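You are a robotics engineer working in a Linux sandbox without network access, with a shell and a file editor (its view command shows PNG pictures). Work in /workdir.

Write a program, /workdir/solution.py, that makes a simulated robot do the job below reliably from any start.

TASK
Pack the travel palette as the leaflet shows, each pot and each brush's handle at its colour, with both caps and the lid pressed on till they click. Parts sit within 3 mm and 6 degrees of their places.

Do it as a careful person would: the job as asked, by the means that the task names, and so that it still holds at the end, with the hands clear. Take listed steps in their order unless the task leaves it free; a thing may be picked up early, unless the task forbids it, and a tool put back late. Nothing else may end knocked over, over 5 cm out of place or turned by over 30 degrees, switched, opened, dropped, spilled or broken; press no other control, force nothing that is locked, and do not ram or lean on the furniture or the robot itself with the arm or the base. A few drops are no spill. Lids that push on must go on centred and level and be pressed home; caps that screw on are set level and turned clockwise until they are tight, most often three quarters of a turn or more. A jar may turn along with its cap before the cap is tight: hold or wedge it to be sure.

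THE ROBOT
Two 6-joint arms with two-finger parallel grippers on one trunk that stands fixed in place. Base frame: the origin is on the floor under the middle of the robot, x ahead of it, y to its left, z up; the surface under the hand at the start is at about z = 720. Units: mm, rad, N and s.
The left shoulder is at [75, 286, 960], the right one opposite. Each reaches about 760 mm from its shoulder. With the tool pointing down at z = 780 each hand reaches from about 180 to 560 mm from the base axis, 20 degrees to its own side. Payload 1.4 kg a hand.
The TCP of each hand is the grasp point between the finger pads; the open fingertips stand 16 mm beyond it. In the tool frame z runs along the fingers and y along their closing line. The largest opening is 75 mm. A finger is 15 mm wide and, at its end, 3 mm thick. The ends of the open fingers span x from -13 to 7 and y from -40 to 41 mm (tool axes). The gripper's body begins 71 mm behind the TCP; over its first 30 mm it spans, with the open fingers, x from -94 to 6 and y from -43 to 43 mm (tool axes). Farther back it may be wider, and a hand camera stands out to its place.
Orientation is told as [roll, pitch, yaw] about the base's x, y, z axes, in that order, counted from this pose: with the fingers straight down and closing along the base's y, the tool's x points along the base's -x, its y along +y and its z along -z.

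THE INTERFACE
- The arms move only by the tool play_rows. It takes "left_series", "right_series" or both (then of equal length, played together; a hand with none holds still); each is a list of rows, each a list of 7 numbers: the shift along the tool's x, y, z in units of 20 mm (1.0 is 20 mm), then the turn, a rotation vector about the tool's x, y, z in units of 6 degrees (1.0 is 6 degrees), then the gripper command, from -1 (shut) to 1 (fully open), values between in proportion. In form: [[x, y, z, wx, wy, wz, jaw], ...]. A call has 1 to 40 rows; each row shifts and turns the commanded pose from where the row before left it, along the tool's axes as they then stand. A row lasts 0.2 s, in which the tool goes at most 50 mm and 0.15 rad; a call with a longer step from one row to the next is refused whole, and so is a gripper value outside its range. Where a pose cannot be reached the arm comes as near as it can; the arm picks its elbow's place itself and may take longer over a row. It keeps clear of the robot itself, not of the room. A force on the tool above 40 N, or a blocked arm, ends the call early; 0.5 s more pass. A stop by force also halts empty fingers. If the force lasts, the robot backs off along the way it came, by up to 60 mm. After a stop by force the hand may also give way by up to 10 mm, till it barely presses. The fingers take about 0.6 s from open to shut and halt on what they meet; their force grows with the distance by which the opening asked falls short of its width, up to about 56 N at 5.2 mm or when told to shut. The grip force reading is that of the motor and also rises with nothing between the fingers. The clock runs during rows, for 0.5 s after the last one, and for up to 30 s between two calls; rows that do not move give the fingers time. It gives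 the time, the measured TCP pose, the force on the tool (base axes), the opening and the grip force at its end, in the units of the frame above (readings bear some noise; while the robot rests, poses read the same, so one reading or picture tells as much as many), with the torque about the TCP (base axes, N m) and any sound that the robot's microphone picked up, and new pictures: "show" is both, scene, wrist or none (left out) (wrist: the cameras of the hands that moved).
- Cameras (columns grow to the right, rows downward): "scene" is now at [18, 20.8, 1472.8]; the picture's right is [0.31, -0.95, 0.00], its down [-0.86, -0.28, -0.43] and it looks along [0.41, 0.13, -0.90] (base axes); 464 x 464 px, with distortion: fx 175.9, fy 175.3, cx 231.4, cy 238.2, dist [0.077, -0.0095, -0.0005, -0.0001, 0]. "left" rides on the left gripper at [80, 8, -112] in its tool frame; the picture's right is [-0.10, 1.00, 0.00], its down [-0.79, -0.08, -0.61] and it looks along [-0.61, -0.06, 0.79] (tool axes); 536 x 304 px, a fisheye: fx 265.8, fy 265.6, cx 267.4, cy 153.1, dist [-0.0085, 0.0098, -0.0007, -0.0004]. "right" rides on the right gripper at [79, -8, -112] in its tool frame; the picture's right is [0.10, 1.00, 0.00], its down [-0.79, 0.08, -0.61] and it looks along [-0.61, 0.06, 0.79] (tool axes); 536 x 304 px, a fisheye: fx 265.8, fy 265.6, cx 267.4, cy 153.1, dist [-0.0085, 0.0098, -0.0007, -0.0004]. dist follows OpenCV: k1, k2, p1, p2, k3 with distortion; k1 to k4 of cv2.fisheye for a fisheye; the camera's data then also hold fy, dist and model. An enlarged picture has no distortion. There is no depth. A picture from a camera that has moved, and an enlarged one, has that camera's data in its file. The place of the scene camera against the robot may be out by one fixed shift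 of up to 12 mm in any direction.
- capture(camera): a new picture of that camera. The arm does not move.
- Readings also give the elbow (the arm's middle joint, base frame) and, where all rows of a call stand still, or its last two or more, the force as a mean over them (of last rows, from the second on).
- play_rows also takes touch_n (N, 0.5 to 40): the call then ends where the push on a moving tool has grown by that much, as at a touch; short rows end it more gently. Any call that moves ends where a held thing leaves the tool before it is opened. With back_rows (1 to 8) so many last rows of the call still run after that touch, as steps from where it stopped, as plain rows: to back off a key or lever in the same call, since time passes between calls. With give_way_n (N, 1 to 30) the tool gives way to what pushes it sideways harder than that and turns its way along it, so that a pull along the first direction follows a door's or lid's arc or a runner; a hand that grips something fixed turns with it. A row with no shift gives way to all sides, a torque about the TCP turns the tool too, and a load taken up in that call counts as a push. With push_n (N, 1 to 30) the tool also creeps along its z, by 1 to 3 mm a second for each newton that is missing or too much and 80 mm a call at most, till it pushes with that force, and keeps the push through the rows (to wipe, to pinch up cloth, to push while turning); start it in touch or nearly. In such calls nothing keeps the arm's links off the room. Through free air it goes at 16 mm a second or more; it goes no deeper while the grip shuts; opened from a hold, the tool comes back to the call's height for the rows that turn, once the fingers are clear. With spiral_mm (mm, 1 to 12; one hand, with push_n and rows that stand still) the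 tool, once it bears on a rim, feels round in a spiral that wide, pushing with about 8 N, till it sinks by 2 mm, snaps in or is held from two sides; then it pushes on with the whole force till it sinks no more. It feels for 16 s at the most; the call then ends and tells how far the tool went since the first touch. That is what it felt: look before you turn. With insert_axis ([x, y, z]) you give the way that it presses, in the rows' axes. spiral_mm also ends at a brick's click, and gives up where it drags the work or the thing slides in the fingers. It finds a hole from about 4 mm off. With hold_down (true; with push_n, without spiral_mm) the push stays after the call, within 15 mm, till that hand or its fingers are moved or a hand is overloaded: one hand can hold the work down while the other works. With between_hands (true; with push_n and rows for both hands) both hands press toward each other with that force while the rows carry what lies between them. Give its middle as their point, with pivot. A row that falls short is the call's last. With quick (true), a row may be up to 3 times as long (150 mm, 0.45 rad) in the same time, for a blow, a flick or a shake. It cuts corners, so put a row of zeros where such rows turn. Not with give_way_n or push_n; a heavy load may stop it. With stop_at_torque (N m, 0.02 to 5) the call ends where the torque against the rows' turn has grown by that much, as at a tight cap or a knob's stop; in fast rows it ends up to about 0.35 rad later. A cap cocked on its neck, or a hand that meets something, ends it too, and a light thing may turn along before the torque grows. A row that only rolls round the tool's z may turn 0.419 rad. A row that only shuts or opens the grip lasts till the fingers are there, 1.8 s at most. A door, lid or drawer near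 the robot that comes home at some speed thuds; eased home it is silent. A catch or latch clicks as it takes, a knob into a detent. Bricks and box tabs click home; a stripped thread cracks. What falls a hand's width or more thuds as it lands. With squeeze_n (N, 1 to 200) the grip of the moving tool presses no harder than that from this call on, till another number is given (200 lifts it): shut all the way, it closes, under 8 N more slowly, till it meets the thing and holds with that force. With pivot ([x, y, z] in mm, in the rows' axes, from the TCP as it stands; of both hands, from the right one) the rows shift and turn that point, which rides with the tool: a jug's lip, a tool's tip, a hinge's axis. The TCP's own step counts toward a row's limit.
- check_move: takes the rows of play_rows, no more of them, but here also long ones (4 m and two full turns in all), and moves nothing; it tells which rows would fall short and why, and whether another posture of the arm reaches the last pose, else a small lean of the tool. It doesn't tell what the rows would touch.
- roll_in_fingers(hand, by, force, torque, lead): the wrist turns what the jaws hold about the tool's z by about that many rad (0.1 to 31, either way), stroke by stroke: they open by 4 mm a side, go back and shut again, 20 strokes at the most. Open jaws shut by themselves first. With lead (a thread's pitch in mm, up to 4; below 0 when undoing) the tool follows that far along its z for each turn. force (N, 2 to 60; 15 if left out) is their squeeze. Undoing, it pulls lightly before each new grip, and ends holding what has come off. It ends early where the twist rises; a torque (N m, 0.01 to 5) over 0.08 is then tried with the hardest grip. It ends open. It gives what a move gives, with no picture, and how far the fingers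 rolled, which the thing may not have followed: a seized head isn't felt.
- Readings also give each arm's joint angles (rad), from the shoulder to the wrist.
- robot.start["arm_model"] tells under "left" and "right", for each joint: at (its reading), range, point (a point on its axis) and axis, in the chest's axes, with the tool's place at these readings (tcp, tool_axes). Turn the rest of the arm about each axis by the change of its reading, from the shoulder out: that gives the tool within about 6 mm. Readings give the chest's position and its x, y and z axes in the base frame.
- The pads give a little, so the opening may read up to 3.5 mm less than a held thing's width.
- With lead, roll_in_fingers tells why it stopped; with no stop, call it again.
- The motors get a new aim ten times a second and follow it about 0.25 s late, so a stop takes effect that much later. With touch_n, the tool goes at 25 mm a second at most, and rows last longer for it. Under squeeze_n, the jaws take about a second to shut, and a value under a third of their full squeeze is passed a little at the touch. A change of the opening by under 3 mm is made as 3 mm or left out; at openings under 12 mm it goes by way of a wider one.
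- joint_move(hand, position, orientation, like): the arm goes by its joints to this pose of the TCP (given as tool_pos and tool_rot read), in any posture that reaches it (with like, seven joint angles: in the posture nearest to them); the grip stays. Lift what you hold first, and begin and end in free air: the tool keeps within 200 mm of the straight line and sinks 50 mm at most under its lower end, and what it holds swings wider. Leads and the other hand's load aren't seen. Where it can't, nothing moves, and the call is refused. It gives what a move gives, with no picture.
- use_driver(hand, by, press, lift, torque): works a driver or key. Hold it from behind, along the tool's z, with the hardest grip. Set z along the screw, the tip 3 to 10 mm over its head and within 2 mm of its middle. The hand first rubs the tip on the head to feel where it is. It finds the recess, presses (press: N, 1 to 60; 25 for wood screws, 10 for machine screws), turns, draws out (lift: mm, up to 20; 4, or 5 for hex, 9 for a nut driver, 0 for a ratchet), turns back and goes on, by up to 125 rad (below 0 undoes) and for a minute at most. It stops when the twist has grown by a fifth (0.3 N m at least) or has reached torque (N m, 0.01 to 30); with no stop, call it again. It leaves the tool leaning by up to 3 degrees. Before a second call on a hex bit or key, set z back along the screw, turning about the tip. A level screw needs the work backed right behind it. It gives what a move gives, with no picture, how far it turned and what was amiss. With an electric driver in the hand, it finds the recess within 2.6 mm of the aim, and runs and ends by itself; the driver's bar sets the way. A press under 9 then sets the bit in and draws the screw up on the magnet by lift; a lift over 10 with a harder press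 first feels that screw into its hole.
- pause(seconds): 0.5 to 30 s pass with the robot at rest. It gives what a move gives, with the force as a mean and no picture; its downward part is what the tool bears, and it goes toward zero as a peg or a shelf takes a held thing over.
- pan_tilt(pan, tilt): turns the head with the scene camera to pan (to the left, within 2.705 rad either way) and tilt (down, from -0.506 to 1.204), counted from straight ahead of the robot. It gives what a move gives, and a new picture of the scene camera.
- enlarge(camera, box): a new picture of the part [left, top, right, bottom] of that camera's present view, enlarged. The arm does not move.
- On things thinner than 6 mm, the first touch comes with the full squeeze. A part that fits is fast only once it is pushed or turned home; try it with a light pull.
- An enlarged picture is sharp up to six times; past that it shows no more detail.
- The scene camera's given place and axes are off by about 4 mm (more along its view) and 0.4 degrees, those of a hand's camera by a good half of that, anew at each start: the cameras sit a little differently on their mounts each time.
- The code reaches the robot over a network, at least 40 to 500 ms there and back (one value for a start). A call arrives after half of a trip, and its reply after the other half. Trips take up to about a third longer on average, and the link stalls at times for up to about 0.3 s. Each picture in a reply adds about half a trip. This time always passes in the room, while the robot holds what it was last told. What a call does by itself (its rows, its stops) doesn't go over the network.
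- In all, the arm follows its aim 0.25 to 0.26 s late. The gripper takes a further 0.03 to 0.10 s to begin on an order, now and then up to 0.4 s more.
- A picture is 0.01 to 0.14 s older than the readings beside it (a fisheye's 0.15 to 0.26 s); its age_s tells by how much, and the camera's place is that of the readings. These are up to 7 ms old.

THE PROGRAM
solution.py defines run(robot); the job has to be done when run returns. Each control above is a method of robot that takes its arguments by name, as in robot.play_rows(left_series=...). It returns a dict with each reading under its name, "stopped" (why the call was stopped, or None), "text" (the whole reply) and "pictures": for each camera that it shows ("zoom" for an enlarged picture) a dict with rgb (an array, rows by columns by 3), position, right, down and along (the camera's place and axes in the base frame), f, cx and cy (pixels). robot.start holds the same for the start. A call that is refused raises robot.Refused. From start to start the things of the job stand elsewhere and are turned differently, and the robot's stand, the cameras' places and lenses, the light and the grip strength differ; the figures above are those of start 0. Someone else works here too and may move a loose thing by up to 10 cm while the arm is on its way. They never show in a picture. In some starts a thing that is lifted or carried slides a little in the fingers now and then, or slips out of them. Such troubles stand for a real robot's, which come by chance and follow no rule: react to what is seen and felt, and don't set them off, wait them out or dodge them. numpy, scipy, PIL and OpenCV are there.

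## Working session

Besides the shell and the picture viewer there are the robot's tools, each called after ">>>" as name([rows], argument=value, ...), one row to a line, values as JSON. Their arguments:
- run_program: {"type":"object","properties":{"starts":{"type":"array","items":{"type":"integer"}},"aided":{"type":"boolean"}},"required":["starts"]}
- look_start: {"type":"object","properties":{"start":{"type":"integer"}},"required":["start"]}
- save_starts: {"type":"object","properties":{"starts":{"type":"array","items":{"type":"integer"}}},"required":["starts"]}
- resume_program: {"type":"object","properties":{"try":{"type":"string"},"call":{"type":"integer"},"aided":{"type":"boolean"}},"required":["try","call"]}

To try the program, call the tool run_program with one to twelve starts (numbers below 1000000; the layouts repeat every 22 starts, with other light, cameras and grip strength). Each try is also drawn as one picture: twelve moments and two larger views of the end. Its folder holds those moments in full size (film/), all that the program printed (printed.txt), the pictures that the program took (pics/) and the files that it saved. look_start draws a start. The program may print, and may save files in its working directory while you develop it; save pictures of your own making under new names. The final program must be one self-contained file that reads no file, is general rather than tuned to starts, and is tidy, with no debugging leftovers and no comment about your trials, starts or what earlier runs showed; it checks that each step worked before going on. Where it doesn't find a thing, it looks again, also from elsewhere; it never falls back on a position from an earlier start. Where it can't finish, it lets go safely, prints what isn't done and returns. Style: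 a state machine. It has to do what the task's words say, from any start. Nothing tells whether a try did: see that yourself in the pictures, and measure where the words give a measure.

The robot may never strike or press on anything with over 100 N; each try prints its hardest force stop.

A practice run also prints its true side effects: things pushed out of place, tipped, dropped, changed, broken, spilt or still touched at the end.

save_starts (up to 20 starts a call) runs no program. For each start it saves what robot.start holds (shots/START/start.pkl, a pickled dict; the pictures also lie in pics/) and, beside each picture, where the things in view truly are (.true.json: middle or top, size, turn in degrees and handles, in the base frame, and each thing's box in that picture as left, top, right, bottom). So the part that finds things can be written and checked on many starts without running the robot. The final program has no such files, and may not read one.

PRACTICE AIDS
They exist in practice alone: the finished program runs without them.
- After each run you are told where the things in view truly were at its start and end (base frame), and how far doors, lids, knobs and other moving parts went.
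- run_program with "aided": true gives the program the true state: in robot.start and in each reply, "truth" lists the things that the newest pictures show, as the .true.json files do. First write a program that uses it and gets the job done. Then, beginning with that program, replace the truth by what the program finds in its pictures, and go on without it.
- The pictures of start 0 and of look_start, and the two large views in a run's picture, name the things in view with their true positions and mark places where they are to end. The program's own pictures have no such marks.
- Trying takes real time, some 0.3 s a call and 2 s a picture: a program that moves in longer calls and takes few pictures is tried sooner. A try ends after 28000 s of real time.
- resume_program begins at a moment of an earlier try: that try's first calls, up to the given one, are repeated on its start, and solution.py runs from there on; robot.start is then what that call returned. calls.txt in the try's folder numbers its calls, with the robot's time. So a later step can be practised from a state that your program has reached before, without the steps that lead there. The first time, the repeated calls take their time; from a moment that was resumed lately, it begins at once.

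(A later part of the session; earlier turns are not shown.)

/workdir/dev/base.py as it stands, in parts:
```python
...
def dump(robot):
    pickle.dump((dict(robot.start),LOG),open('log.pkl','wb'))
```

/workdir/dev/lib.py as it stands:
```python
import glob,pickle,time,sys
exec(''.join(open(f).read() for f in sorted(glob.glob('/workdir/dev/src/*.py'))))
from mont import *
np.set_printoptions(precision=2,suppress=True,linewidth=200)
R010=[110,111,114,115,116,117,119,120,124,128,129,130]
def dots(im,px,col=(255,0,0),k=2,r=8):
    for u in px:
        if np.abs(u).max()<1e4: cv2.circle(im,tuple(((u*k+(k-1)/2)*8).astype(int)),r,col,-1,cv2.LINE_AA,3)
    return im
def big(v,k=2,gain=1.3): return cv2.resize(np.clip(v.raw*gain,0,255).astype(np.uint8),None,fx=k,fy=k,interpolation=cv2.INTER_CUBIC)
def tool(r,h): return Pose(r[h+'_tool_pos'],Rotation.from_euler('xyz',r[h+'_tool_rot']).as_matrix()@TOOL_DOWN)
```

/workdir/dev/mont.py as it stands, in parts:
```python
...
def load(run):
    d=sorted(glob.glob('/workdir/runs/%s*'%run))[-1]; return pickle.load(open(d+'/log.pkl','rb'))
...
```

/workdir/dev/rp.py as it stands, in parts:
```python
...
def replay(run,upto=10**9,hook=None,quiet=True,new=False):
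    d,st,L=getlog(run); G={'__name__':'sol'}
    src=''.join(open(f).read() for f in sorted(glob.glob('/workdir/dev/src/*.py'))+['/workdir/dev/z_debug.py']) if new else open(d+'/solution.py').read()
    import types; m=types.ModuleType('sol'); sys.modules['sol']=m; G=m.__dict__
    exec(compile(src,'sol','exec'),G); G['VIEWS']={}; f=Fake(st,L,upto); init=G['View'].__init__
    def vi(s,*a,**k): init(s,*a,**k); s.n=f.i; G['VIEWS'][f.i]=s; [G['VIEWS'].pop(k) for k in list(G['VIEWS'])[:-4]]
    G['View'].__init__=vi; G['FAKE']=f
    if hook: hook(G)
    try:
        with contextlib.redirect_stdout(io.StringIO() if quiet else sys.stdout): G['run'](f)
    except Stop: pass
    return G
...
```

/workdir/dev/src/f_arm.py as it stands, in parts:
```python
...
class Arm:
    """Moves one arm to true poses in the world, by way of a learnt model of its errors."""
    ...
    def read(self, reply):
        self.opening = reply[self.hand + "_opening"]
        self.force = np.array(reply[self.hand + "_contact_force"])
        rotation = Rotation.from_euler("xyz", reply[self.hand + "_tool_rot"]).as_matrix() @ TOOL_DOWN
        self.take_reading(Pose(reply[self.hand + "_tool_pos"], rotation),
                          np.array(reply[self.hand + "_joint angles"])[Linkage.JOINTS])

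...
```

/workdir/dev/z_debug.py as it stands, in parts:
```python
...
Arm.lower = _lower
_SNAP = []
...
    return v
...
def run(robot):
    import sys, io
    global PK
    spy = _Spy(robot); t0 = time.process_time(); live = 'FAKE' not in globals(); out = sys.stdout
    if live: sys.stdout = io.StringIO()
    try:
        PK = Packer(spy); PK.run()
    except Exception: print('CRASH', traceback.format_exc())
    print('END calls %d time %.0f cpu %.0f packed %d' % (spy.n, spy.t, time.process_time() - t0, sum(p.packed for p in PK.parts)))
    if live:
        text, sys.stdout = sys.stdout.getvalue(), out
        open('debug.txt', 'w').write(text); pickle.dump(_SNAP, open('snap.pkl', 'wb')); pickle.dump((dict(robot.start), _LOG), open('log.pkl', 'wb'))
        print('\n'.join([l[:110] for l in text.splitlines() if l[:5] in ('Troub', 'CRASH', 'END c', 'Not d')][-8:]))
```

```bash
cd /workdir/runs; cat 014_start13/debug.txt | sed 's/  */ /g; s/\[ /[/g' | cut -c1-330
```

```text
3 still t10.2 c-r [-2. -0.4 -2.7 -0.2 0.1 0.6] p [402. -99.6 852.7] dq [0 0 0 0 0 0] lag [4 -2 14 -8 2 -6] F [0.3 -0. 0.5] 
4 still t11.3 c-r [-2. -0.4 -2.7 -0.2 0.1 0.6] p [402. -99.6 852.7] dq [0 0 0 0 0 0] lag [4 -2 14 -8 2 -6] F [-0.1 -0.3 0.6] 
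5 still t12.4 c-r [-2. -0.4 -2.7 -0.2 0.1 0.6] p [402. -99.6 852.7] dq [0 0 0 0 0 0] lag [4 -2 14 -8 2 -6] F [-0.5 -0.4 0.1] 
6 long t16.5 c-r [-2. -0.4 -2.7 -0.2 0.1 0.6] p [402. -99.6 852.7] dq [0 0 0 0 0 0] lag [4 -2 14 -8 2 -6] F [0.1 0. 0.5] 
7 z-3 t17.8 c-r [-2. -0.1 -3.3 -0.2 0.1 0.6] p [402. -99.9 850.3] dq [0 2 7 -9 0 0] lag [4 0 13 -9 2 -6] F [-0.8 -0.8 0.8] 
8 z-3 t19.1 c-r [-1.9 -0.1 -3.7 -0.2 0.1 0.6] p [401.9 -99.9 847.7] dq [0 3 4 -7 0 0] lag [4 0 15 -12 2 -6] F [0.6 -0.2 0.1] 
9 z-3 t20.5 c-r [-1.8 -0.2 -2.6 -0.2 0.1 0.6] p [401.8 -99.8 843.6] dq [0 5 9 -12 0 0] lag [4 -1 12 -10 2 -6] F [0.7 -0.8 0.3] 
10 z-3 t21.8 c-r [-1.4 0.4 -2.8 -0.2 0. 0.6] p [401.4 -100.4 840.8] dq [0 2 10 -11 0 0] lag [4 1 8 -9 2 -6] F [0. 0.2 1.4] 
11 z+3 t23.1 c-r [-0.8 0.4 0.2 -0.1 -0.1 0.6] p [400.8 -100.4 840.8] dq [0 -2 -2 4 0 0] lag [4 -1 4 -3 2 -6] F [0.5 -0.5 1. ] 
12 z+3 t24.5 c-r [-0.4 1. 1.8 0. -0.3 0.6] p [400.4 -101. 842.2] dq [0 0 -3 7 0 0] lag [4 -5 1 0 2 -6] F [-0.9 -0.3 0.6] 
13 z+3 t25.8 c-r [-0.2 0.8 2.9 0.1 -0.4 0.5] p [400.2 -100.8 844.1] dq [0 0 -7 9 0 -2] lag [4 -8 2 1 2 -4] F [-0.2 -0.5 -0.9] 
14 z+3 t27.1 c-r [0.7 1.2 4. 0.3 -0.5 0.5] p [399.3 -101.2 846. ] dq [0 -1 -4 10 0 0] lag [4 -11 0 1 2 -4] F [0.2 -0.2 -0.8] 
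15 z+3 t28.5 c-r [-0.2 0.6 3.9 0.2 -0.5 0.5] p [400.2 -100.6 849.1] dq [0 0 -12 12 0 0] lag [4 -14 5 -2 2 -4] F [0.3 -0.8 -0.6] 
16 z+3 t29.8 c-r [0.1 1.1 3.6 0.3 -0.6 0.5] p [399.9 -101.1 852.4] dq [0 -4 -7 13 0 0] lag [4 -13 5 -4 2 -4] F [2.3 -0.2 -1.8] 
17 z+3 t31.2 c-r [0. 1. 3.7 0.3 -0.5 0.5] p [400. -101. 855.3] dq [0 -3 -5 8 0 0] lag [4 -13 3 -2 2 -4] F [-0.6 -0.1 -0.7] 
18 z-3 t32.5 c-r [-0.7 0.7 0.9 0.1 -0.4 0.5] p [400.7 -100.7 855.1] dq [0 0 0 -5 0 0] lag [4 -10 10 -7 2 -4] F [0.6 -0.4 -0.9] 
19 z-3 t33.8 c-r [-0.2 1. 0.3 0.1 -0.4 0.5] p [400.2 -101. 852.7] dq [0 0 9 -9 0 0] lag [4 -7 8 -8 2 -4] F [1.1 0.3 0.6] 
20 z-3 t35.1 c-r [-0.4 0.8 -1.1 -0. -0.2 0.5] p [400.4 -100.8 851.1] dq [0 0 7 -10 0 0] lag [4 -4 8 -8 2 -4] F [-0.6 -0.1 0.5] 
21 z-3 t36.4 c-r [-1. 0.7 -2.9 -0. -0.2 0.5] p [401. -100.7 849.9] dq [0 0 3 -7 0 0] lag [4 0 11 -11 2 -4] F [0.9 0.4 -0.8] 
22 z-3 t37.7 c-r [-2. 0.3 -3.7 -0.2 0.1 0.5] p [402. -100.3 847.7] dq [0 1 4 -9 0 0] lag [4 2 13 -12 2 -4] F [0. 0.2 1.3] 
23 z-3 t39.1 c-r [-1.9 0.3 -3.4 -0.2 0.1 0.5] p [401.9 -100.3 844.4] dq [0 4 8 -12 0 0] lag [4 2 12 -10 2 -4] F [-0.4 -0.4 -0.2] 
24 z-3 t40.4 c-r [-0.9 0.5 -2.6 -0.2 0. 0.5] p [400.9 -100.5 840.6] dq [0 3 11 -12 0 0] lag [4 3 6 -8 2 -4] F [0.2 0.8 -0.2] 
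25 long t44.5 c-r [-1. 0.6 -2.6 -0.2 0. 0.5] p [401. -100.6 840.6] dq [0 0 0 0 0 0] lag [4 3 6 -8 2 -4] F [0.2 0. 0.5] 
26 r+1 t45.8 c-r [0.7 1.2 -0.7 -0. -0.2 0.3] p [400.6 -100.4 838.7] dq [0 7 -2 0 0 0] lag [4 2 -2 -3 2 -4] F [-1.7 -0.7 -0.6] 
27 r+1 t47.1 c-r [-0.8 1.4 -1.2 -0.1 0.1 0.3] p [403.4 -99.9 839.2] dq [-1 4 -12 3 0 -2] lag [5 4 0 -2 2 -2] F [-1.8 -1.3 -1. ] 
28 r+1 t48.4 c-r [-1.2 0.5 -1.5 -0.1 0.1 0.3] p [405.1 -98.3 839.5] dq [1 8 -14 5 0 0] lag [4 2 3 -2 2 -2] F [-1.9 -1.2 -0.5] 
29 r+1 t49.7 c-r [-0.7 0.8 -1.4 -0.1 0.1 0.3] p [405.9 -97.8 839.4] dq [0 4 -7 4 0 0] lag [4 4 -1 -2 2 -2] F [-0.9 -1.3 -0.5] 
30 r-1 t51.0 c-r [-1.9 -0.2 -1.4 -0.1 0.1 0.3] p [405.8 -97.6 839.4] dq [0 0 0 -2 0 0] lag [3 -2 10 -4 2 -3] F [-0.9 1.2 -0.4] 
31 r-1 t52.4 c-r [-0.7 0.8 1. 0.1 -0.4 0.3] p [403.3 -99.3 837. ] dq [0 -2 14 -2 0 0] lag [4 -6 7 -7 2 -2] F [0.8 0.3 0.1] 
32 r-1 t53.7 c-r [-0.4 1. 1.7 0.2 -0.5 0.3] p [401.7 -100.2 836.3] dq [0 -2 7 -3 0 0] lag [4 -10 10 -8 2 -2] F [1.1 0.9 1. ] 
33 r-1 t55.0 c-r [0.2 2.1 2.6 0.4 -0.7 0.4] p [399.8 -102.1 835.4] dq [-1 -7 16 -7 0 0] lag [5 -9 4 -6 2 -2] F [-0.9 0.1 -0.1] 
34 r-1 t56.4 c-r [0.1 1.2 2.2 0.3 -0.5 0.3] p [398.6 -101.9 835.8] dq [1 -6 10 -5 0 0] lag [4 -9 5 -5 2 -2] F [2. 0.6 -0.2] 
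35 r-1 t57.7 c-r [0.2 1. 1.9 0.3 -0.5 0.3] p [397.2 -102.5 836.1] dq [0 -6 9 -2 0 0] lag [4 -9 6 -7 2 -2] F [0.9 0.1 0.1] 
36 r+1 t59.0 c-r [1.4 1.8 1.9 0.3 -0.5 0.3] p [397.3 -102.5 836.1] dq [0 0 -2 0 0 0] lag [4 -3 -2 -3 2 -2] F [0.3 0.7 -0.4] 
37 r+1 t60.3 c-r [0.4 1.1 0.3 -0. -0.2 0.3] p [399.6 -101.1 837.7] dq [0 2 -9 2 0 0] lag [4 1 -4 -1 2 -2] F [-0.1 -0.2 -0.7] 
38 r+1 t61.6 c-r [0.1 1. -1.2 -0.2 0. 0.3] p [401.2 -100.3 839.2] dq [0 2 -10 2 0 0] lag [4 5 -4 2 2 -2] F [-1.8 -0.8 -0.3] 
39 long t65.7 c-r [0.1 1. -1.3 -0.2 0. 0.3] p [401.2 -100.3 839.3] dq [0 0 0 0 0 0] lag [4 5 -4 2 2 -2] F [-1.3 -0.8 -0. ] 
41 z-4 t71.2 c-r [0. -0.3 -3.5 -0.3 0.1 0.1] p [272. 0.3 764.5] dq [424 28 281 -309 0 20] lag [1 11 -4 -4 2 -1] F [0.8 -0.2 1.2] 
42 z-4 t72.5 c-r [0.1 -0.3 -3.3 -0.3 0.1 0.1] p [271.9 0.3 760.3] dq [0 8 2 -13 0 0] lag [1 12 -4 -2 2 -1] F [-0.4 -0.8 0.8] 
43 z-4 t73.8 c-r [-0.5 -0.3 -3.1 -0.2 0. 0.2] p [272.5 0.3 756.1] dq [-1 13 0 -10 0 0] lag [2 8 -2 -3 2 -1] F [0.6 -0.6 0.1] 
44 z-4 t75.1 c-r [-0.4 -1. -2.2 -0.3 0.1 0.1] p [272.4 1. 751.2] dq [1 10 0 -12 0 1] lag [1 7 0 -2 2 -2] F [0.7 -0.1 0.4] 
45 z-4 t76.4 c-r [-0.4 -1.1 -3. -0.2 0. 0.1] p [272.4 1.1 748. ] dq [0 11 0 -7 0 0] lag [1 5 2 -7 2 -2] F [0. 0.4 3.8] 
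46 z-4 t77.8 c-r [-0.6 -1. -6.9 -0.2 0. 0.2] p [272.6 1. 747.9] dq [0 0 0 0 0 0] lag [1 15 3 -17 2 -2] F [0. -0.5 3.5] 
47 z-4 t79.1 c-r [-0.8 -0.9 -10.8 -0.2 0. 0.2] p [272.8 0.9 747.8] dq [-1 0 0 -2 0 0] lag [2 25 4 -26 2 -2] F [0.2 -0.1 4.3] 
48 z-4 t80.4 c-r [-1.1 -0.3 -14.1 -0.2 -0. 0.2] p [273.1 0.3 747.1] dq [0 1 0 0 0 -1] lag [2 33 5 -37 2 -1] F [-1.4 -2.1 8.4] 
49 z-4 t81.7 c-r [-0.6 -0.7 -18.1 -0.2 -0. 0.2] p [272.6 0.7 747.1] dq [1 0 0 0 0 1] lag [1 43 6 -48 2 -2] F [-2.5 -2.4 9.9] 
50 z-4 t83.0 c-r [-0.6 -0.7 -22. -0.2 -0. 0.2] p [272.6 0.7 747. ] dq [0 0 0 0 0 0] lag [1 53 6 -58 2 -2] F [-1.7 -2.7 9.6] 
51 z-4 t84.3 c-r [-0.4 -0.7 -26.2 -0.2 -0. 0.2] p [272.4 0.7 747.2] dq [0 0 -2 0 2 0] lag [1 63 9 -68 0 -2] F [-2.9 -2.7 13.1] 
52 z-4 t85.7 c-r [-0.5 -0.6 -30.1 -0.1 0.1 0.2] p [272.5 0.6 747.1] dq [0 2 0 2 0 0] lag [1 72 9 -81 0 -2] F [-3.2 -3.9 14.8] 
53 z-4 t87.0 c-r [-0.3 -0.9 -34. 0.1 -0.1 0.2] p [272.3 0.9 747. ] dq [0 4 -7 7 0 0] lag [1 78 15 -98 0 -2] F [-1.9 -2.4 17. ] 
54 z-4 t88.3 c-r [-0.3 -1. -37.9 0.5 -0.4 0.2] p [272.3 1. 746.9] dq [0 7 -11 10 0 0] lag [1 81 26 -118 0 -2] F [-0.5 -3. 18.7] 
55 z+20 t89.7 c-r [0. -1.5 -18.5 0.2 -0.2 0.1] p [272. 1.5 747.5] dq [2 -7 7 -7 0 0] lag [-1 37 19 -60 0 -2] F [1.4 0.2 9.3] 
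56 z+20 t91.0 c-r [-0.6 -0.9 0.9 0.2 -0.2 0.2] p [272.6 0.9 748.1] dq [-2 -2 0 2 -2 -1] lag [1 -9 13 -7 2 -1] F [1.2 1.5 1. ] 
57 z+20 t92.3 c-r [0. 0.9 2.1 0.1 -0.1 0.2] p [272. -0.9 766.9] dq [-1 -47 0 47 2 0] lag [2 -7 1 2 0 -1] F [0.2 0. -1.4] 
58 touch t94.6 c-r [0. 0. 0. 0. 0. 0.] p [272.6 -0.1 748.4] dq [0 40 13 -56 0 0] lag [0 0 -1 1 0 0] F [-1.1 -0.3 -1.2] stopped in row 1 (right hand): the force on the tool changed by as much as was asked; the commanded pose now lies on the row's line, as far along as the tool got
59 push10 t97.6 c-r [-0.1 -1.3 1.5 -0.2 0.2 0. ] p [272.7 1.2 746.9] dq [1 3 0 -7 0 1] lag [-1 -3 -1 8 0 -1] F [-0.9 -1.6 7.8] 
["right joints allow a turn about the tool's z of: [2.094, -2.094]"]
60 still t98.9 c-r [-0.1 -1.3 1.5 -0.2 0.2 0. ] p [272.7 1.2 746.9] dq [0 0 0 0 0 0] lag [-1 -3 -1 8 0 -1] F [-1.2 -1.6 9.9] 
61 push25 t102.8 c-r [-0.3 -1.8 2.3 0.6 -0.5 0. ] p [272.9 1.7 746.1] dq [0 18 -28 26 0 0] lag [-1 -21 27 -18 0 -1] F [-2.5 -3.5 22.3] 
["right joints allow a turn about the tool's z of: [2.094, -2.094]"]
62 still t104.1 c-r [-0.2 -1.8 2.3 0.6 -0.5 0. ] p [272.8 1.7 746.1] dq [0 0 0 0 0 0] lag [-1 -21 27 -18 0 -1] F [-2.3 -3.2 25.5] 
63 z+10 t105.4 c-r [-0.5 -1.6 11.9 0.5 -0.4 0. ] p [273.1 1.5 746.5] dq [0 0 0 0 0 0] lag [-1 -44 22 10 0 -1] F [-0.9 -0.7 21.7] 
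64 z+10 t106.7 c-r [-0.3 -1.5 21.6 0.5 -0.4 0. ] p [272.9 1.4 746.8] dq [0 -2 1 0 0 0] lag [-1 -64 14 38 0 -1] F [1.1 0.2 14.6] 
65 z+10 t108.1 c-r [0.1 -1.6 31.2 0.2 -0.1 -0.1] p [272.5 1.5 747.2] dq [0 -9 13 -12 0 0] lag [-1 -76 -7 80 0 -1] F [1.1 1.3 10.4] 
```

```bash
cd /workdir/dev
python - <<'E'
s=open('/workdir/dev/z_debug.py').read()
s=s.replace("def run(robot):","""_SNAP = []
def _pp(P): return None if P is None else (P.p.copy(), P.R.copy())
_lk = Arm.look
def _look(s, *a, **k):
    v = _lk(s, *a, **k); P = PK; m = P.move
    _SNAP.append(dict(n=s.robot.n, hand=s.hand, tool=_pp(s.tool), mount=_pp(s.mount), opening=s.opening, balance=s.balance, calibrated=s.calibrated, q=s.q, lash=s.lash, reading=_pp(s.reading),
        parts=[(_pp(p.pose), p.packed) for p in P.parts], part=P.parts.index(P.part) if P.part else None, held=_pp(P.held), tray=_pp(P.tray), final=m and m.final,
        where=[f.name for f in traceback.extract_stack()[-4:-1]], truth={a: dict(b) for a, b in s.robot.truth.items() if 'shirt' not in a}))
    return v
Arm.look = _look
def run(robot):""")
s=s.replace("open('debug.txt', 'w').write(text);","open('debug.txt', 'w').write(text); pickle.dump(_SNAP, open('snap.pkl', 'wb'));")
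open('/workdir/dev/z_debug.py','w').write(s)
E
cat > mksnap.py <<'E'
from rp import *
G=replay(sys.argv[1],new=True); pickle.dump(G['_SNAP'],open('/workdir/runs/%s/snap.pkl'%sys.argv[1],'wb')); print(sys.argv[1],len(G['_SNAP']),G['FAKE'].i,len(G['FAKE'].L))
E
export OMP_NUM_THREADS=1 OPENBLAS_NUM_THREADS=1; ls ../runs | grep 013_ | xargs -P2 -n1 python mksnap.py
```

```text
013_start1 68 382 382
013_start0 114 671 671
013_start10 75 408 408
013_start13 72 397 397
013_start19 30 166 166
013_start20 51 316 316
013_start4 69 367 367
013_start5 25 157 157
013_start7 38 163 163
013_start8 104 588 588
```

```bash
cd /workdir/dev; cat > a3.py <<'E'
from lib import *
D=pickle.load(open('/tmp/fr.pkl','rb')); k=[0,1,3,4,5,6]
for run in D:
  for h in('left','right'):
    R=[r for r in D[run] if r['hand']==h]
    if len(R)<60: continue
    q=np.array([r['qr'][k] for r in R]); qc=np.array([r['qc'] for r in R]); F=np.array([np.abs(r['F']).max() for r in R]); lag=(qc-q)*1e3; dq=np.diff(q,axis=0)*1e3; out=[]
    for j in range(6):
        v=[(lag[i+2,j]-lag[i+1,j])*np.sign(dq[i+1,j]) for i in range(len(dq)-1) if dq[i,j]*dq[i+1,j]<0 and min(abs(dq[i,j]),abs(dq[i+1,j]))>=2 and np.abs(dq[i+1]).max()<150 and F[i+1]<3 and F[i+2]<3]
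        out.append('%4.1f(%2d)'%(np.median(v),len(v)) if v else '   -    ')
    print(run[9:],h[0],*out)
for run in('013_start0','013_start8'):
    R=D[run]
    for i,r in enumerate(R):
        if r['heard']: print(run,r['n'],[round(float(x['F'][2])) for x in R[i-6:i+2]],[round(float(x['p'][2]-r['p'][2]),1) for x in R[i-6:i+2]])
R=D['013_start8']
for a,b in((449,463),(569,584)): print([(r['n'],r['F'].round().tolist(),round(float(r['p'][2]),1)) for r in R if a<=r['n']<=b][::2])
E
python a3.py
```

```text
0 l -3.6(39) -1.3(19) -4.0(45) -3.0(44) -2.6(25) -2.0(25)
0 r -0.7(36)  0.9(26)  1.6(43) -0.0(40) -0.1(11) -0.3(15)
1 l -1.5(10)  1.8( 8)  0.3(21) -2.5(19)  1.0( 6) -0.2(10)
1 r -1.2(23) -2.0(27)  0.5(39)  3.9(30) -0.9(15)  0.1(12)
10 l -1.1(16) -41.5( 5) 11.9(21) -5.0(14) -0.9( 3) -2.0( 7)
10 r -0.9(20)  0.2(15)  1.1(24)  2.0(21) -0.8( 9) -1.0(17)
13 l -0.4( 7)  1.0( 3)  0.1(16)  4.2(11)  1.8( 5)  0.6( 6)
13 r -1.0(25)  3.7(28)  1.6(38)  3.2(34)  0.2(14) -0.5(11)
19 l -1.7( 3) -2.1(11) -0.0(16) -0.7(16)  0.3( 3)  1.5( 2)
20 l -0.7(28) -1.1( 6) -1.1(18)  0.8(13) -0.8(17)  1.3(12)
20 r -0.7( 3)  2.3( 8)  0.2( 7)  5.1( 6) -1.5( 7)  1.3( 2)
4 l -1.4(18) -2.0(14) -2.9(26) -2.6(28)  0.1( 8) -2.0(12)
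4 r -0.1( 8)  3.6( 7) -2.0(21) -3.5(10) -0.0(10) -0.4( 5)
5 r -0.2(11)  2.6(16)  0.1(26)  3.4(23) -0.5(13)  0.3( 9)
8 l -0.5(35)  7.1(34)  1.3(39)  6.2(43) -0.9(23) -0.1(32)
8 r -2.0( 1)  5.7( 5) -4.0( 6) -2.0( 8)  0.2( 6) -1.9( 6)
013_start0 493 [3, 5, 8, 10, 13, 16, 17, 5] [3.1, 2.9, 2.3, 2.1, 1.6, 1.3, 0.0, 1.1]
013_start0 531 [6, 7, 9, 10, 11, 11, 15, 2] [3.0, 2.6, 2.1, 1.8, 1.7, 1.4, 0.0, 1.9]
013_start0 663 [8, 9, 13, 14, 16, 17, 19, 0] [2.1, 1.9, 1.6, 1.4, 1.1, 0.7, 0.0, 1.3]
013_start8 418 [3, 5, 7, 9, 12, 17, 20, 4] [4.2, 3.8, 3.5, 3.0, 2.4, 1.5, 0.0, 2.7]
[(449, [4.0, 2.0, 1.0], 787.9), (451, [3.0, 1.0, 7.0], 786.7), (453, [5.0, 1.0, 8.0], 786.3), (455, [5.0, 1.0, 9.0], 781.3), (457, [-5.0, -1.0, 12.0], 779.8), (459, [1.0, 0.0, 16.0], 779.4), (461, [-2.0, -0.0, 18.0], 778.2), (463, [-2.0, 0.0, -0.0], 773.9)]
[(569, [-2.0, 0.0, 6.0], 805.7), (571, [1.0, -0.0, 10.0], 801.9), (573, [0.0, -1.0, 16.0], 801.3), (575, [-4.0, -0.0, 19.0], 800.2), (577, [-3.0, -1.0, 24.0], 799.1), (579, [-6.0, -3.0, 29.0], 798.2), (581, [4.0, -2.0, 5.0], 802.7), (583, [1.0, -2.0, -1.0], 802.3)]
```

```bash
cd /workdir/dev; ls; wc -l src/*.py; cat build.sh; cat src/a_geometry.py src/b_view.py
```

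```text
P.pkl
P2.pkl
a1.py
a2.py
a3.py
a4.py
a5.py
base.py
build.sh
bundle.py
cal010.pkl
cam.py
e1.py
e2.py
e3.py
e4.py
e5.py
kfit.py
kfit2.py
lib.py
mksnap.py
mont.py
poses.pkl
poses.py
rp.py
src
t1.py
t10.py
t11.py
t2.py
t3.py
t4.py
t5.py
t6.py
t7.py
t8.py
t9.py
x1.py
z_debug.py
  115 src/a_geometry.py
  189 src/b_view.py
  153 src/c_tray.py
  230 src/d_parts.py
   84 src/e_ground.py
  304 src/f_arm.py
  164 src/g_plan.py
  366 src/h_task.py
 1605 total
#!/bin/bash
cd /workdir/dev
if [ "$1" = final ]; then cat src/*.py > ../solution.py; else cat src/*.py z_debug.py $@ > ../solution.py; fi
python -m py_compile ../solution.py && wc -l ../solution.py
"""Packs the travel palette: pots, then caps, then brushes, then the lid.

The head camera surveys the table, the hand cameras guide every grasp and every
placement, and each arm's errors are learnt from pictures of the tray.
Lengths are in mm and angles in rad. The world frame is the robot's base frame
as the head camera first sees it.
"""
import itertools
from dataclasses import dataclass, field

import cv2
import numpy as np
from scipy.spatial.transform import Rotation

# ---------------------------------------------------------------- geometry

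X, Y, Z = np.eye(3)
DEG = np.pi / 180
TOOL_DOWN = np.diag([-1.0, 1.0, -1.0])
norm = np.linalg.norm


def unit(v):
    return v / (norm(v, axis=-1, keepdims=True) + 1e-12)


def turn(vector):
    return Rotation.from_rotvec(vector).as_matrix()


def turn_of(matrix):
    return Rotation.from_matrix(matrix).as_rotvec()


def angle_between(a, b):
    return np.arctan2(norm(np.cross(a, b), axis=-1), np.sum(a * b, axis=-1))


def swing(a, b):
    """The smallest rotation that takes direction a to direction b."""
    axis = np.cross(a, b)
    if norm(axis) < 1e-9:
        axis = np.cross(a, X if abs(a[0]) < 0.9 else Y)
    return turn(unit(axis) * angle_between(a, b))


def tool_axes(yaw, pitch):
    """Fingers down, turned by yaw and pointing outward by pitch."""
    return turn(Z * yaw) @ turn(-Y * pitch) @ TOOL_DOWN


def circle(centre, radius, angles):
    """Points and tangents of a circle about the z axis."""
    c, s = np.cos(angles), np.sin(angles)
    return centre + radius * np.c_[c, s, 0 * c], np.c_[-s, c, 0 * c]


def around(count):
    return (np.arange(count) + 0.5) * 2 * np.pi / count


def segment(a, b, count):
    """Points and tangents inside the straight line from a to b."""
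    a, b = np.array(a, float), np.array(b, float)
    share = np.linspace(0, 1, count + 2)[1:-1, None]
    return a + (b - a) * share, np.tile(unit(b - a), (count, 1))


def rectangle(x0, x1, y0, y1, z, count):
    corners = [(x0, y0, z), (x1, y0, z), (x1, y1, z), (x0, y1, z)]
    return [segment(corners[i - 1], corners[i], count) for i in range(4)]


def corners_of(box):
    return np.array(list(itertools.product(box[0:2], box[2:4], box[4:6])), float)


def joined(edges):
    return np.vstack([e[0] for e in edges]), np.vstack([e[1] for e in edges])


class Pose:
    """A rigid placement: position p and rotation matrix R."""

    def __init__(self, p=(0, 0, 0), R=np.eye(3)):
        self.p, self.R = np.array(p, float), np.array(R, float)

    def __matmul__(self, other):
        return Pose(self.p + self.R @ other.p, self.R @ other.R)

    def __call__(self, points):
        return self.p + np.asarray(points, float) @ self.R.T

    def __sub__(self, other):
        """The shift and turn, in world axes, that lead from other to self."""
        return np.r_[self.p - other.p, turn_of(self.R @ other.R.T)]

    @property
    def inv(self):
        return Pose(-self.p @ self.R, self.R.T)

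    @property
    def axis(self):
        return self.R[:, 2]

    def shifted(self, shift):
        return Pose(self.p + shift, self.R)

    def nudged(self, step):
        return Pose(self.p + step[:3], turn(step[3:]) @ self.R)

    def toward(self, other, share):
        return self.nudged((other - self) * share)


# ---------------------------------------------------------------- pictures

# Ranges of hue (degrees), saturation and brightness (the board's is 1).
PAINTS = {
    "red": ((346, 369), (0.52, 2), (0.40, 9)),
    "brown": ((5, 26), (0.28, 0.73), (0.15, 0.90)),
    "orange": ((13, 35), (0.58, 2), (0.30, 9)),
    "brass": ((37, 50), (0.42, 0.72), (0.35, 9)),
    "yellow": ((44, 62), (0.58, 2), (0.35, 9)),
    "green": ((70, 118), (0.32, 2), (0.15, 9)),
    "azure": ((206, 228), (0.38, 2), (0.20, 9)),
    "blue": ((227, 260), (0.33, 2), (0.20, 9)),
    "purple": ((292, 346), (0.27, 2), (0.20, 9)),
    "white": (None, (-1, 0.26), (0.47, 9)),
    "black": (None, (-1, 0.36), (-1, 0.45)),
    "board": ((27, 44), (0.25, 0.52), (0.35, 9)),
    "table": ((90, 165), (0.09, 0.34), (0.22, 0.9)),
    "cloth": ((204, 230), (0.14, 0.40), (0.20, 9)),
}


def within(value, limits, softness):
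    inside = np.minimum(value - limits[0], limits[1] - value)
    return np.clip(inside / softness + 0.5, 0, 1)


def camera_pose(picture):
    u, _, v = np.linalg.svd(np.array([picture["right"], picture["down"], picture["along"]]).T)
    return Pose(picture["position"], u @ v)


class View:
    """An enlarged (pinhole) picture and the pose of the camera that took it."""

    def __init__(self, picture, pose, balance=(1, 1, 1)):
        self.pose = pose
        self.f = float(picture["f"])
        self.centre = np.array([picture["cx"], picture["cy"]], float)
        self.raw = cv2.GaussianBlur(picture["rgb"].astype(np.float32), (0, 0), 0.8)
        self.size = np.array(self.raw.shape[1::-1])
        self.free = self.between_fingers = np.ones(self.raw.shape[:2], np.uint8)
        self.set_balance(balance)

    def set_balance(self, balance):
        self.rgb = self.raw * np.float32(balance)
        self.hue, self.saturation, value = cv2.split(cv2.cvtColor(self.rgb + 2, cv2.COLOR_RGB2HSV))
        self.brightness, self.paints = value / np.percentile(value, 70), {}
        board = self.paint("board") > 0.9
        if board.mean() > 0.03:
            self.brightness = value / np.median(value[board])
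        self.paints = {}

    def paint(self, name):
        """For each pixel, how well it matches a paint, from 0 to 1."""
        if name not in self.paints:
            hues, saturations, values = PAINTS[name]
            match = within(self.saturation, saturations, 0.1) * within(self.brightness, values, 0.14)
            if hues:
                middle = np.mean(hues)
                match *= within((self.hue - middle + 180) % 360 - 180 + middle, hues, 6)
            else:
                match *= 1 - np.maximum(self.paint("table"), self.paint("cloth"))
            self.paints[name] = match.astype(np.float32)
        return self.paints[name]

    def depth(self, points):
        return (points - self.pose.p) @ self.pose.axis

    def project(self, points):
        local = (np.asarray(points, float) - self.pose.p) @ self.pose.R
        return local[..., :2] / np.maximum(local[..., 2:], 1.0) * self.f + self.centre

    def ray(self, pixels):
        flat = (np.asarray(pixels, float) - self.centre) / self.f
        return np.concatenate([flat, np.ones_like(flat[..., :1])], -1) @ self.pose.R.T

    def hit(self, pixels, z):
        """Where the rays through pixels meet the level plane at height z."""
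        ray = self.ray(pixels)
        return self.pose.p + ray * (z - self.pose.p[2]) / np.minimum(ray[..., 2:], -1e-3)

    def sample(self, image, pixels):
        grid = np.asarray(pixels, np.float32).reshape(len(pixels), -1, 2)
        values = cv2.remap(image, grid[..., 0], grid[..., 1], cv2.INTER_LINEAR)
        return values.reshape(np.shape(pixels)[:-1] + image.shape[2:])

    def shows(self, points, free=None):
        pixels = self.project(points)
        inside = (pixels > 3).all(-1) & (pixels < self.size - 4).all(-1) & (self.depth(points) > 20)
        column, row = np.clip(pixels, 0, self.size - 1).astype(int).T
        return inside & ((self.free if free is None else free)[row, column] > 0)

    def cover(self, mask, points, margin=0):
        """Clears the outline of a convex body in a mask."""
        points = points[self.depth(points) > 10]
        if len(points) > 2:
            hull = cv2.convexHull(np.clip(self.project(points), -4e3, 4e3).astype(np.int32))
            cv2.fillConvexPoly(mask, hull, 0)
            if margin:
                cv2.polylines(mask, [hull], True, 0, 2 * margin)


@dataclass
class Fit:
    """A body's pose as measured in one view."""
    pose: Pose
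    information: np.ndarray = field(default_factory=lambda: np.zeros((6, 6)))
    matched: int = 0
    support: float = 0.0
    colour: float = 0.0

    @property
    def score(self):
        return self.support + self.colour


def spread(shift, tilt):
    """The information matrix of a pose that is known to these deviations."""
    return np.diag(1 / np.r_[np.ones(3) * shift, np.ones(3) * tilt] ** 2)


def edge_profiles(view, points, tangents, reach):
    """Contrast across projected edges, in half pixel steps from -reach to reach."""
    pixels = view.project(points)
    along = unit(view.project(points + 0.1 * tangents) - pixels)
    across = np.c_[-along[:, 1], along[:, 0]]
    steps = np.arange(-reach - 1, reach + 1.1, 0.5)
    grid = (pixels[:, None, None] + across[:, None, None] * steps[:, None, None]
            + along[:, None, None] * np.array([-1.5, 0, 1.5])[:, None])
    colours = np.sqrt(view.sample(view.rgb, grid).mean(2) + 10) * 20
    return pixels, across, steps[1:-1], norm(colours[:, 2:] - colours[:, :-2], axis=2)


def find_edges(view, points, tangents, reach):
    """For each edge point: its normal, the offset to the edge that is seen, and if there is one."""
    _, across, steps, contrast = edge_profiles(view, points, tangents, reach)
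    before, middle, after = contrast[:, :-2], contrast[:, 1:-1], contrast[:, 2:]
    peaks = middle * ((middle >= before) & (middle >= after))
    best = np.argmax(np.sqrt(peaks) / (1 + (steps[1:-1] / reach) ** 2), axis=1)
    a, b, c, peak = (v[np.arange(len(points)), best] for v in (before, middle, after, peaks))
    offset = steps[best + 1] + 0.5 * np.clip(0.5 * (a - c) / np.minimum(a - 2 * b + c, -1e-6), -1, 1)
    return across, offset, peak > 3


def pixel_rates(view, pose, points, directions):
    """How the pixels of a body's points move along directions with the body's pose."""
    local = (points - view.pose.p) @ view.pose.R
    slant = -np.sum(directions * local[:, :2], axis=1) / local[:, 2]
    rate = (np.c_[directions, slant] * view.f / local[:, 2:]) @ view.pose.R.T
    return np.c_[rate, np.cross(points - pose.p, rate)]


def fit_edges(view, edges_at, pose, prior, reaches, free=None, mean=None):
    """Moves a body till its edges lie on those of the picture."""
    mean, fit = mean or pose, Fit(pose)
    for reach in reaches:
        points, tangents = edges_at(pose, view.pose.p)
        shown = view.shows(points, free)
        if shown.sum() < 12:
            return Fit(pose)
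        points, tangents = points[shown], tangents[shown]
        across, offset, found = find_edges(view, points, tangents, reach)
        rates = pixel_rates(view, pose, points, across)
        step, scale = np.zeros(6), max(0.6, reach / 4)
        for _ in range(6):
            weight = found / (1 + ((offset - rates @ step) / scale) ** 2) / (2 * scale) ** 2
            information = (rates.T * weight) @ rates
            step = np.linalg.solve(information + prior, (rates.T * weight) @ offset - prior @ (pose - mean))
        pose = pose.nudged(step)
        matched = found & (np.abs(offset - rates @ step) < 0.9)
        fit = Fit(pose, information, int(matched.sum()), float(matched.mean()))
    return fit


def slide_edges(view, edges_at, pose, reach, free=None):
    """Shifts a body across the view to where its edges meet the most contrast."""
    points, tangents = edges_at(pose, view.pose.p)
    shown = view.shows(points, free)
    if shown.sum() < 12:
        return pose
    points = points[shown]
    _, across, steps, contrast = edge_profiles(view, points, tangents[shown], 1.5 * reach)
    contrast = cv2.GaussianBlur(np.minimum(contrast, 15), (13, 1), 2.5)
    shifts = np.array(list(itertools.product(np.arange(-reach, reach + 1), repeat=2)))
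    index = np.round((shifts @ across.T - steps[0]) * 2).astype(int)
    best = shifts[np.argmax(contrast[np.arange(len(points)), index].sum(1))]
    return pose.shifted(view.pose.R[:, :2] @ best * np.median(view.depth(points)) / view.f)
```

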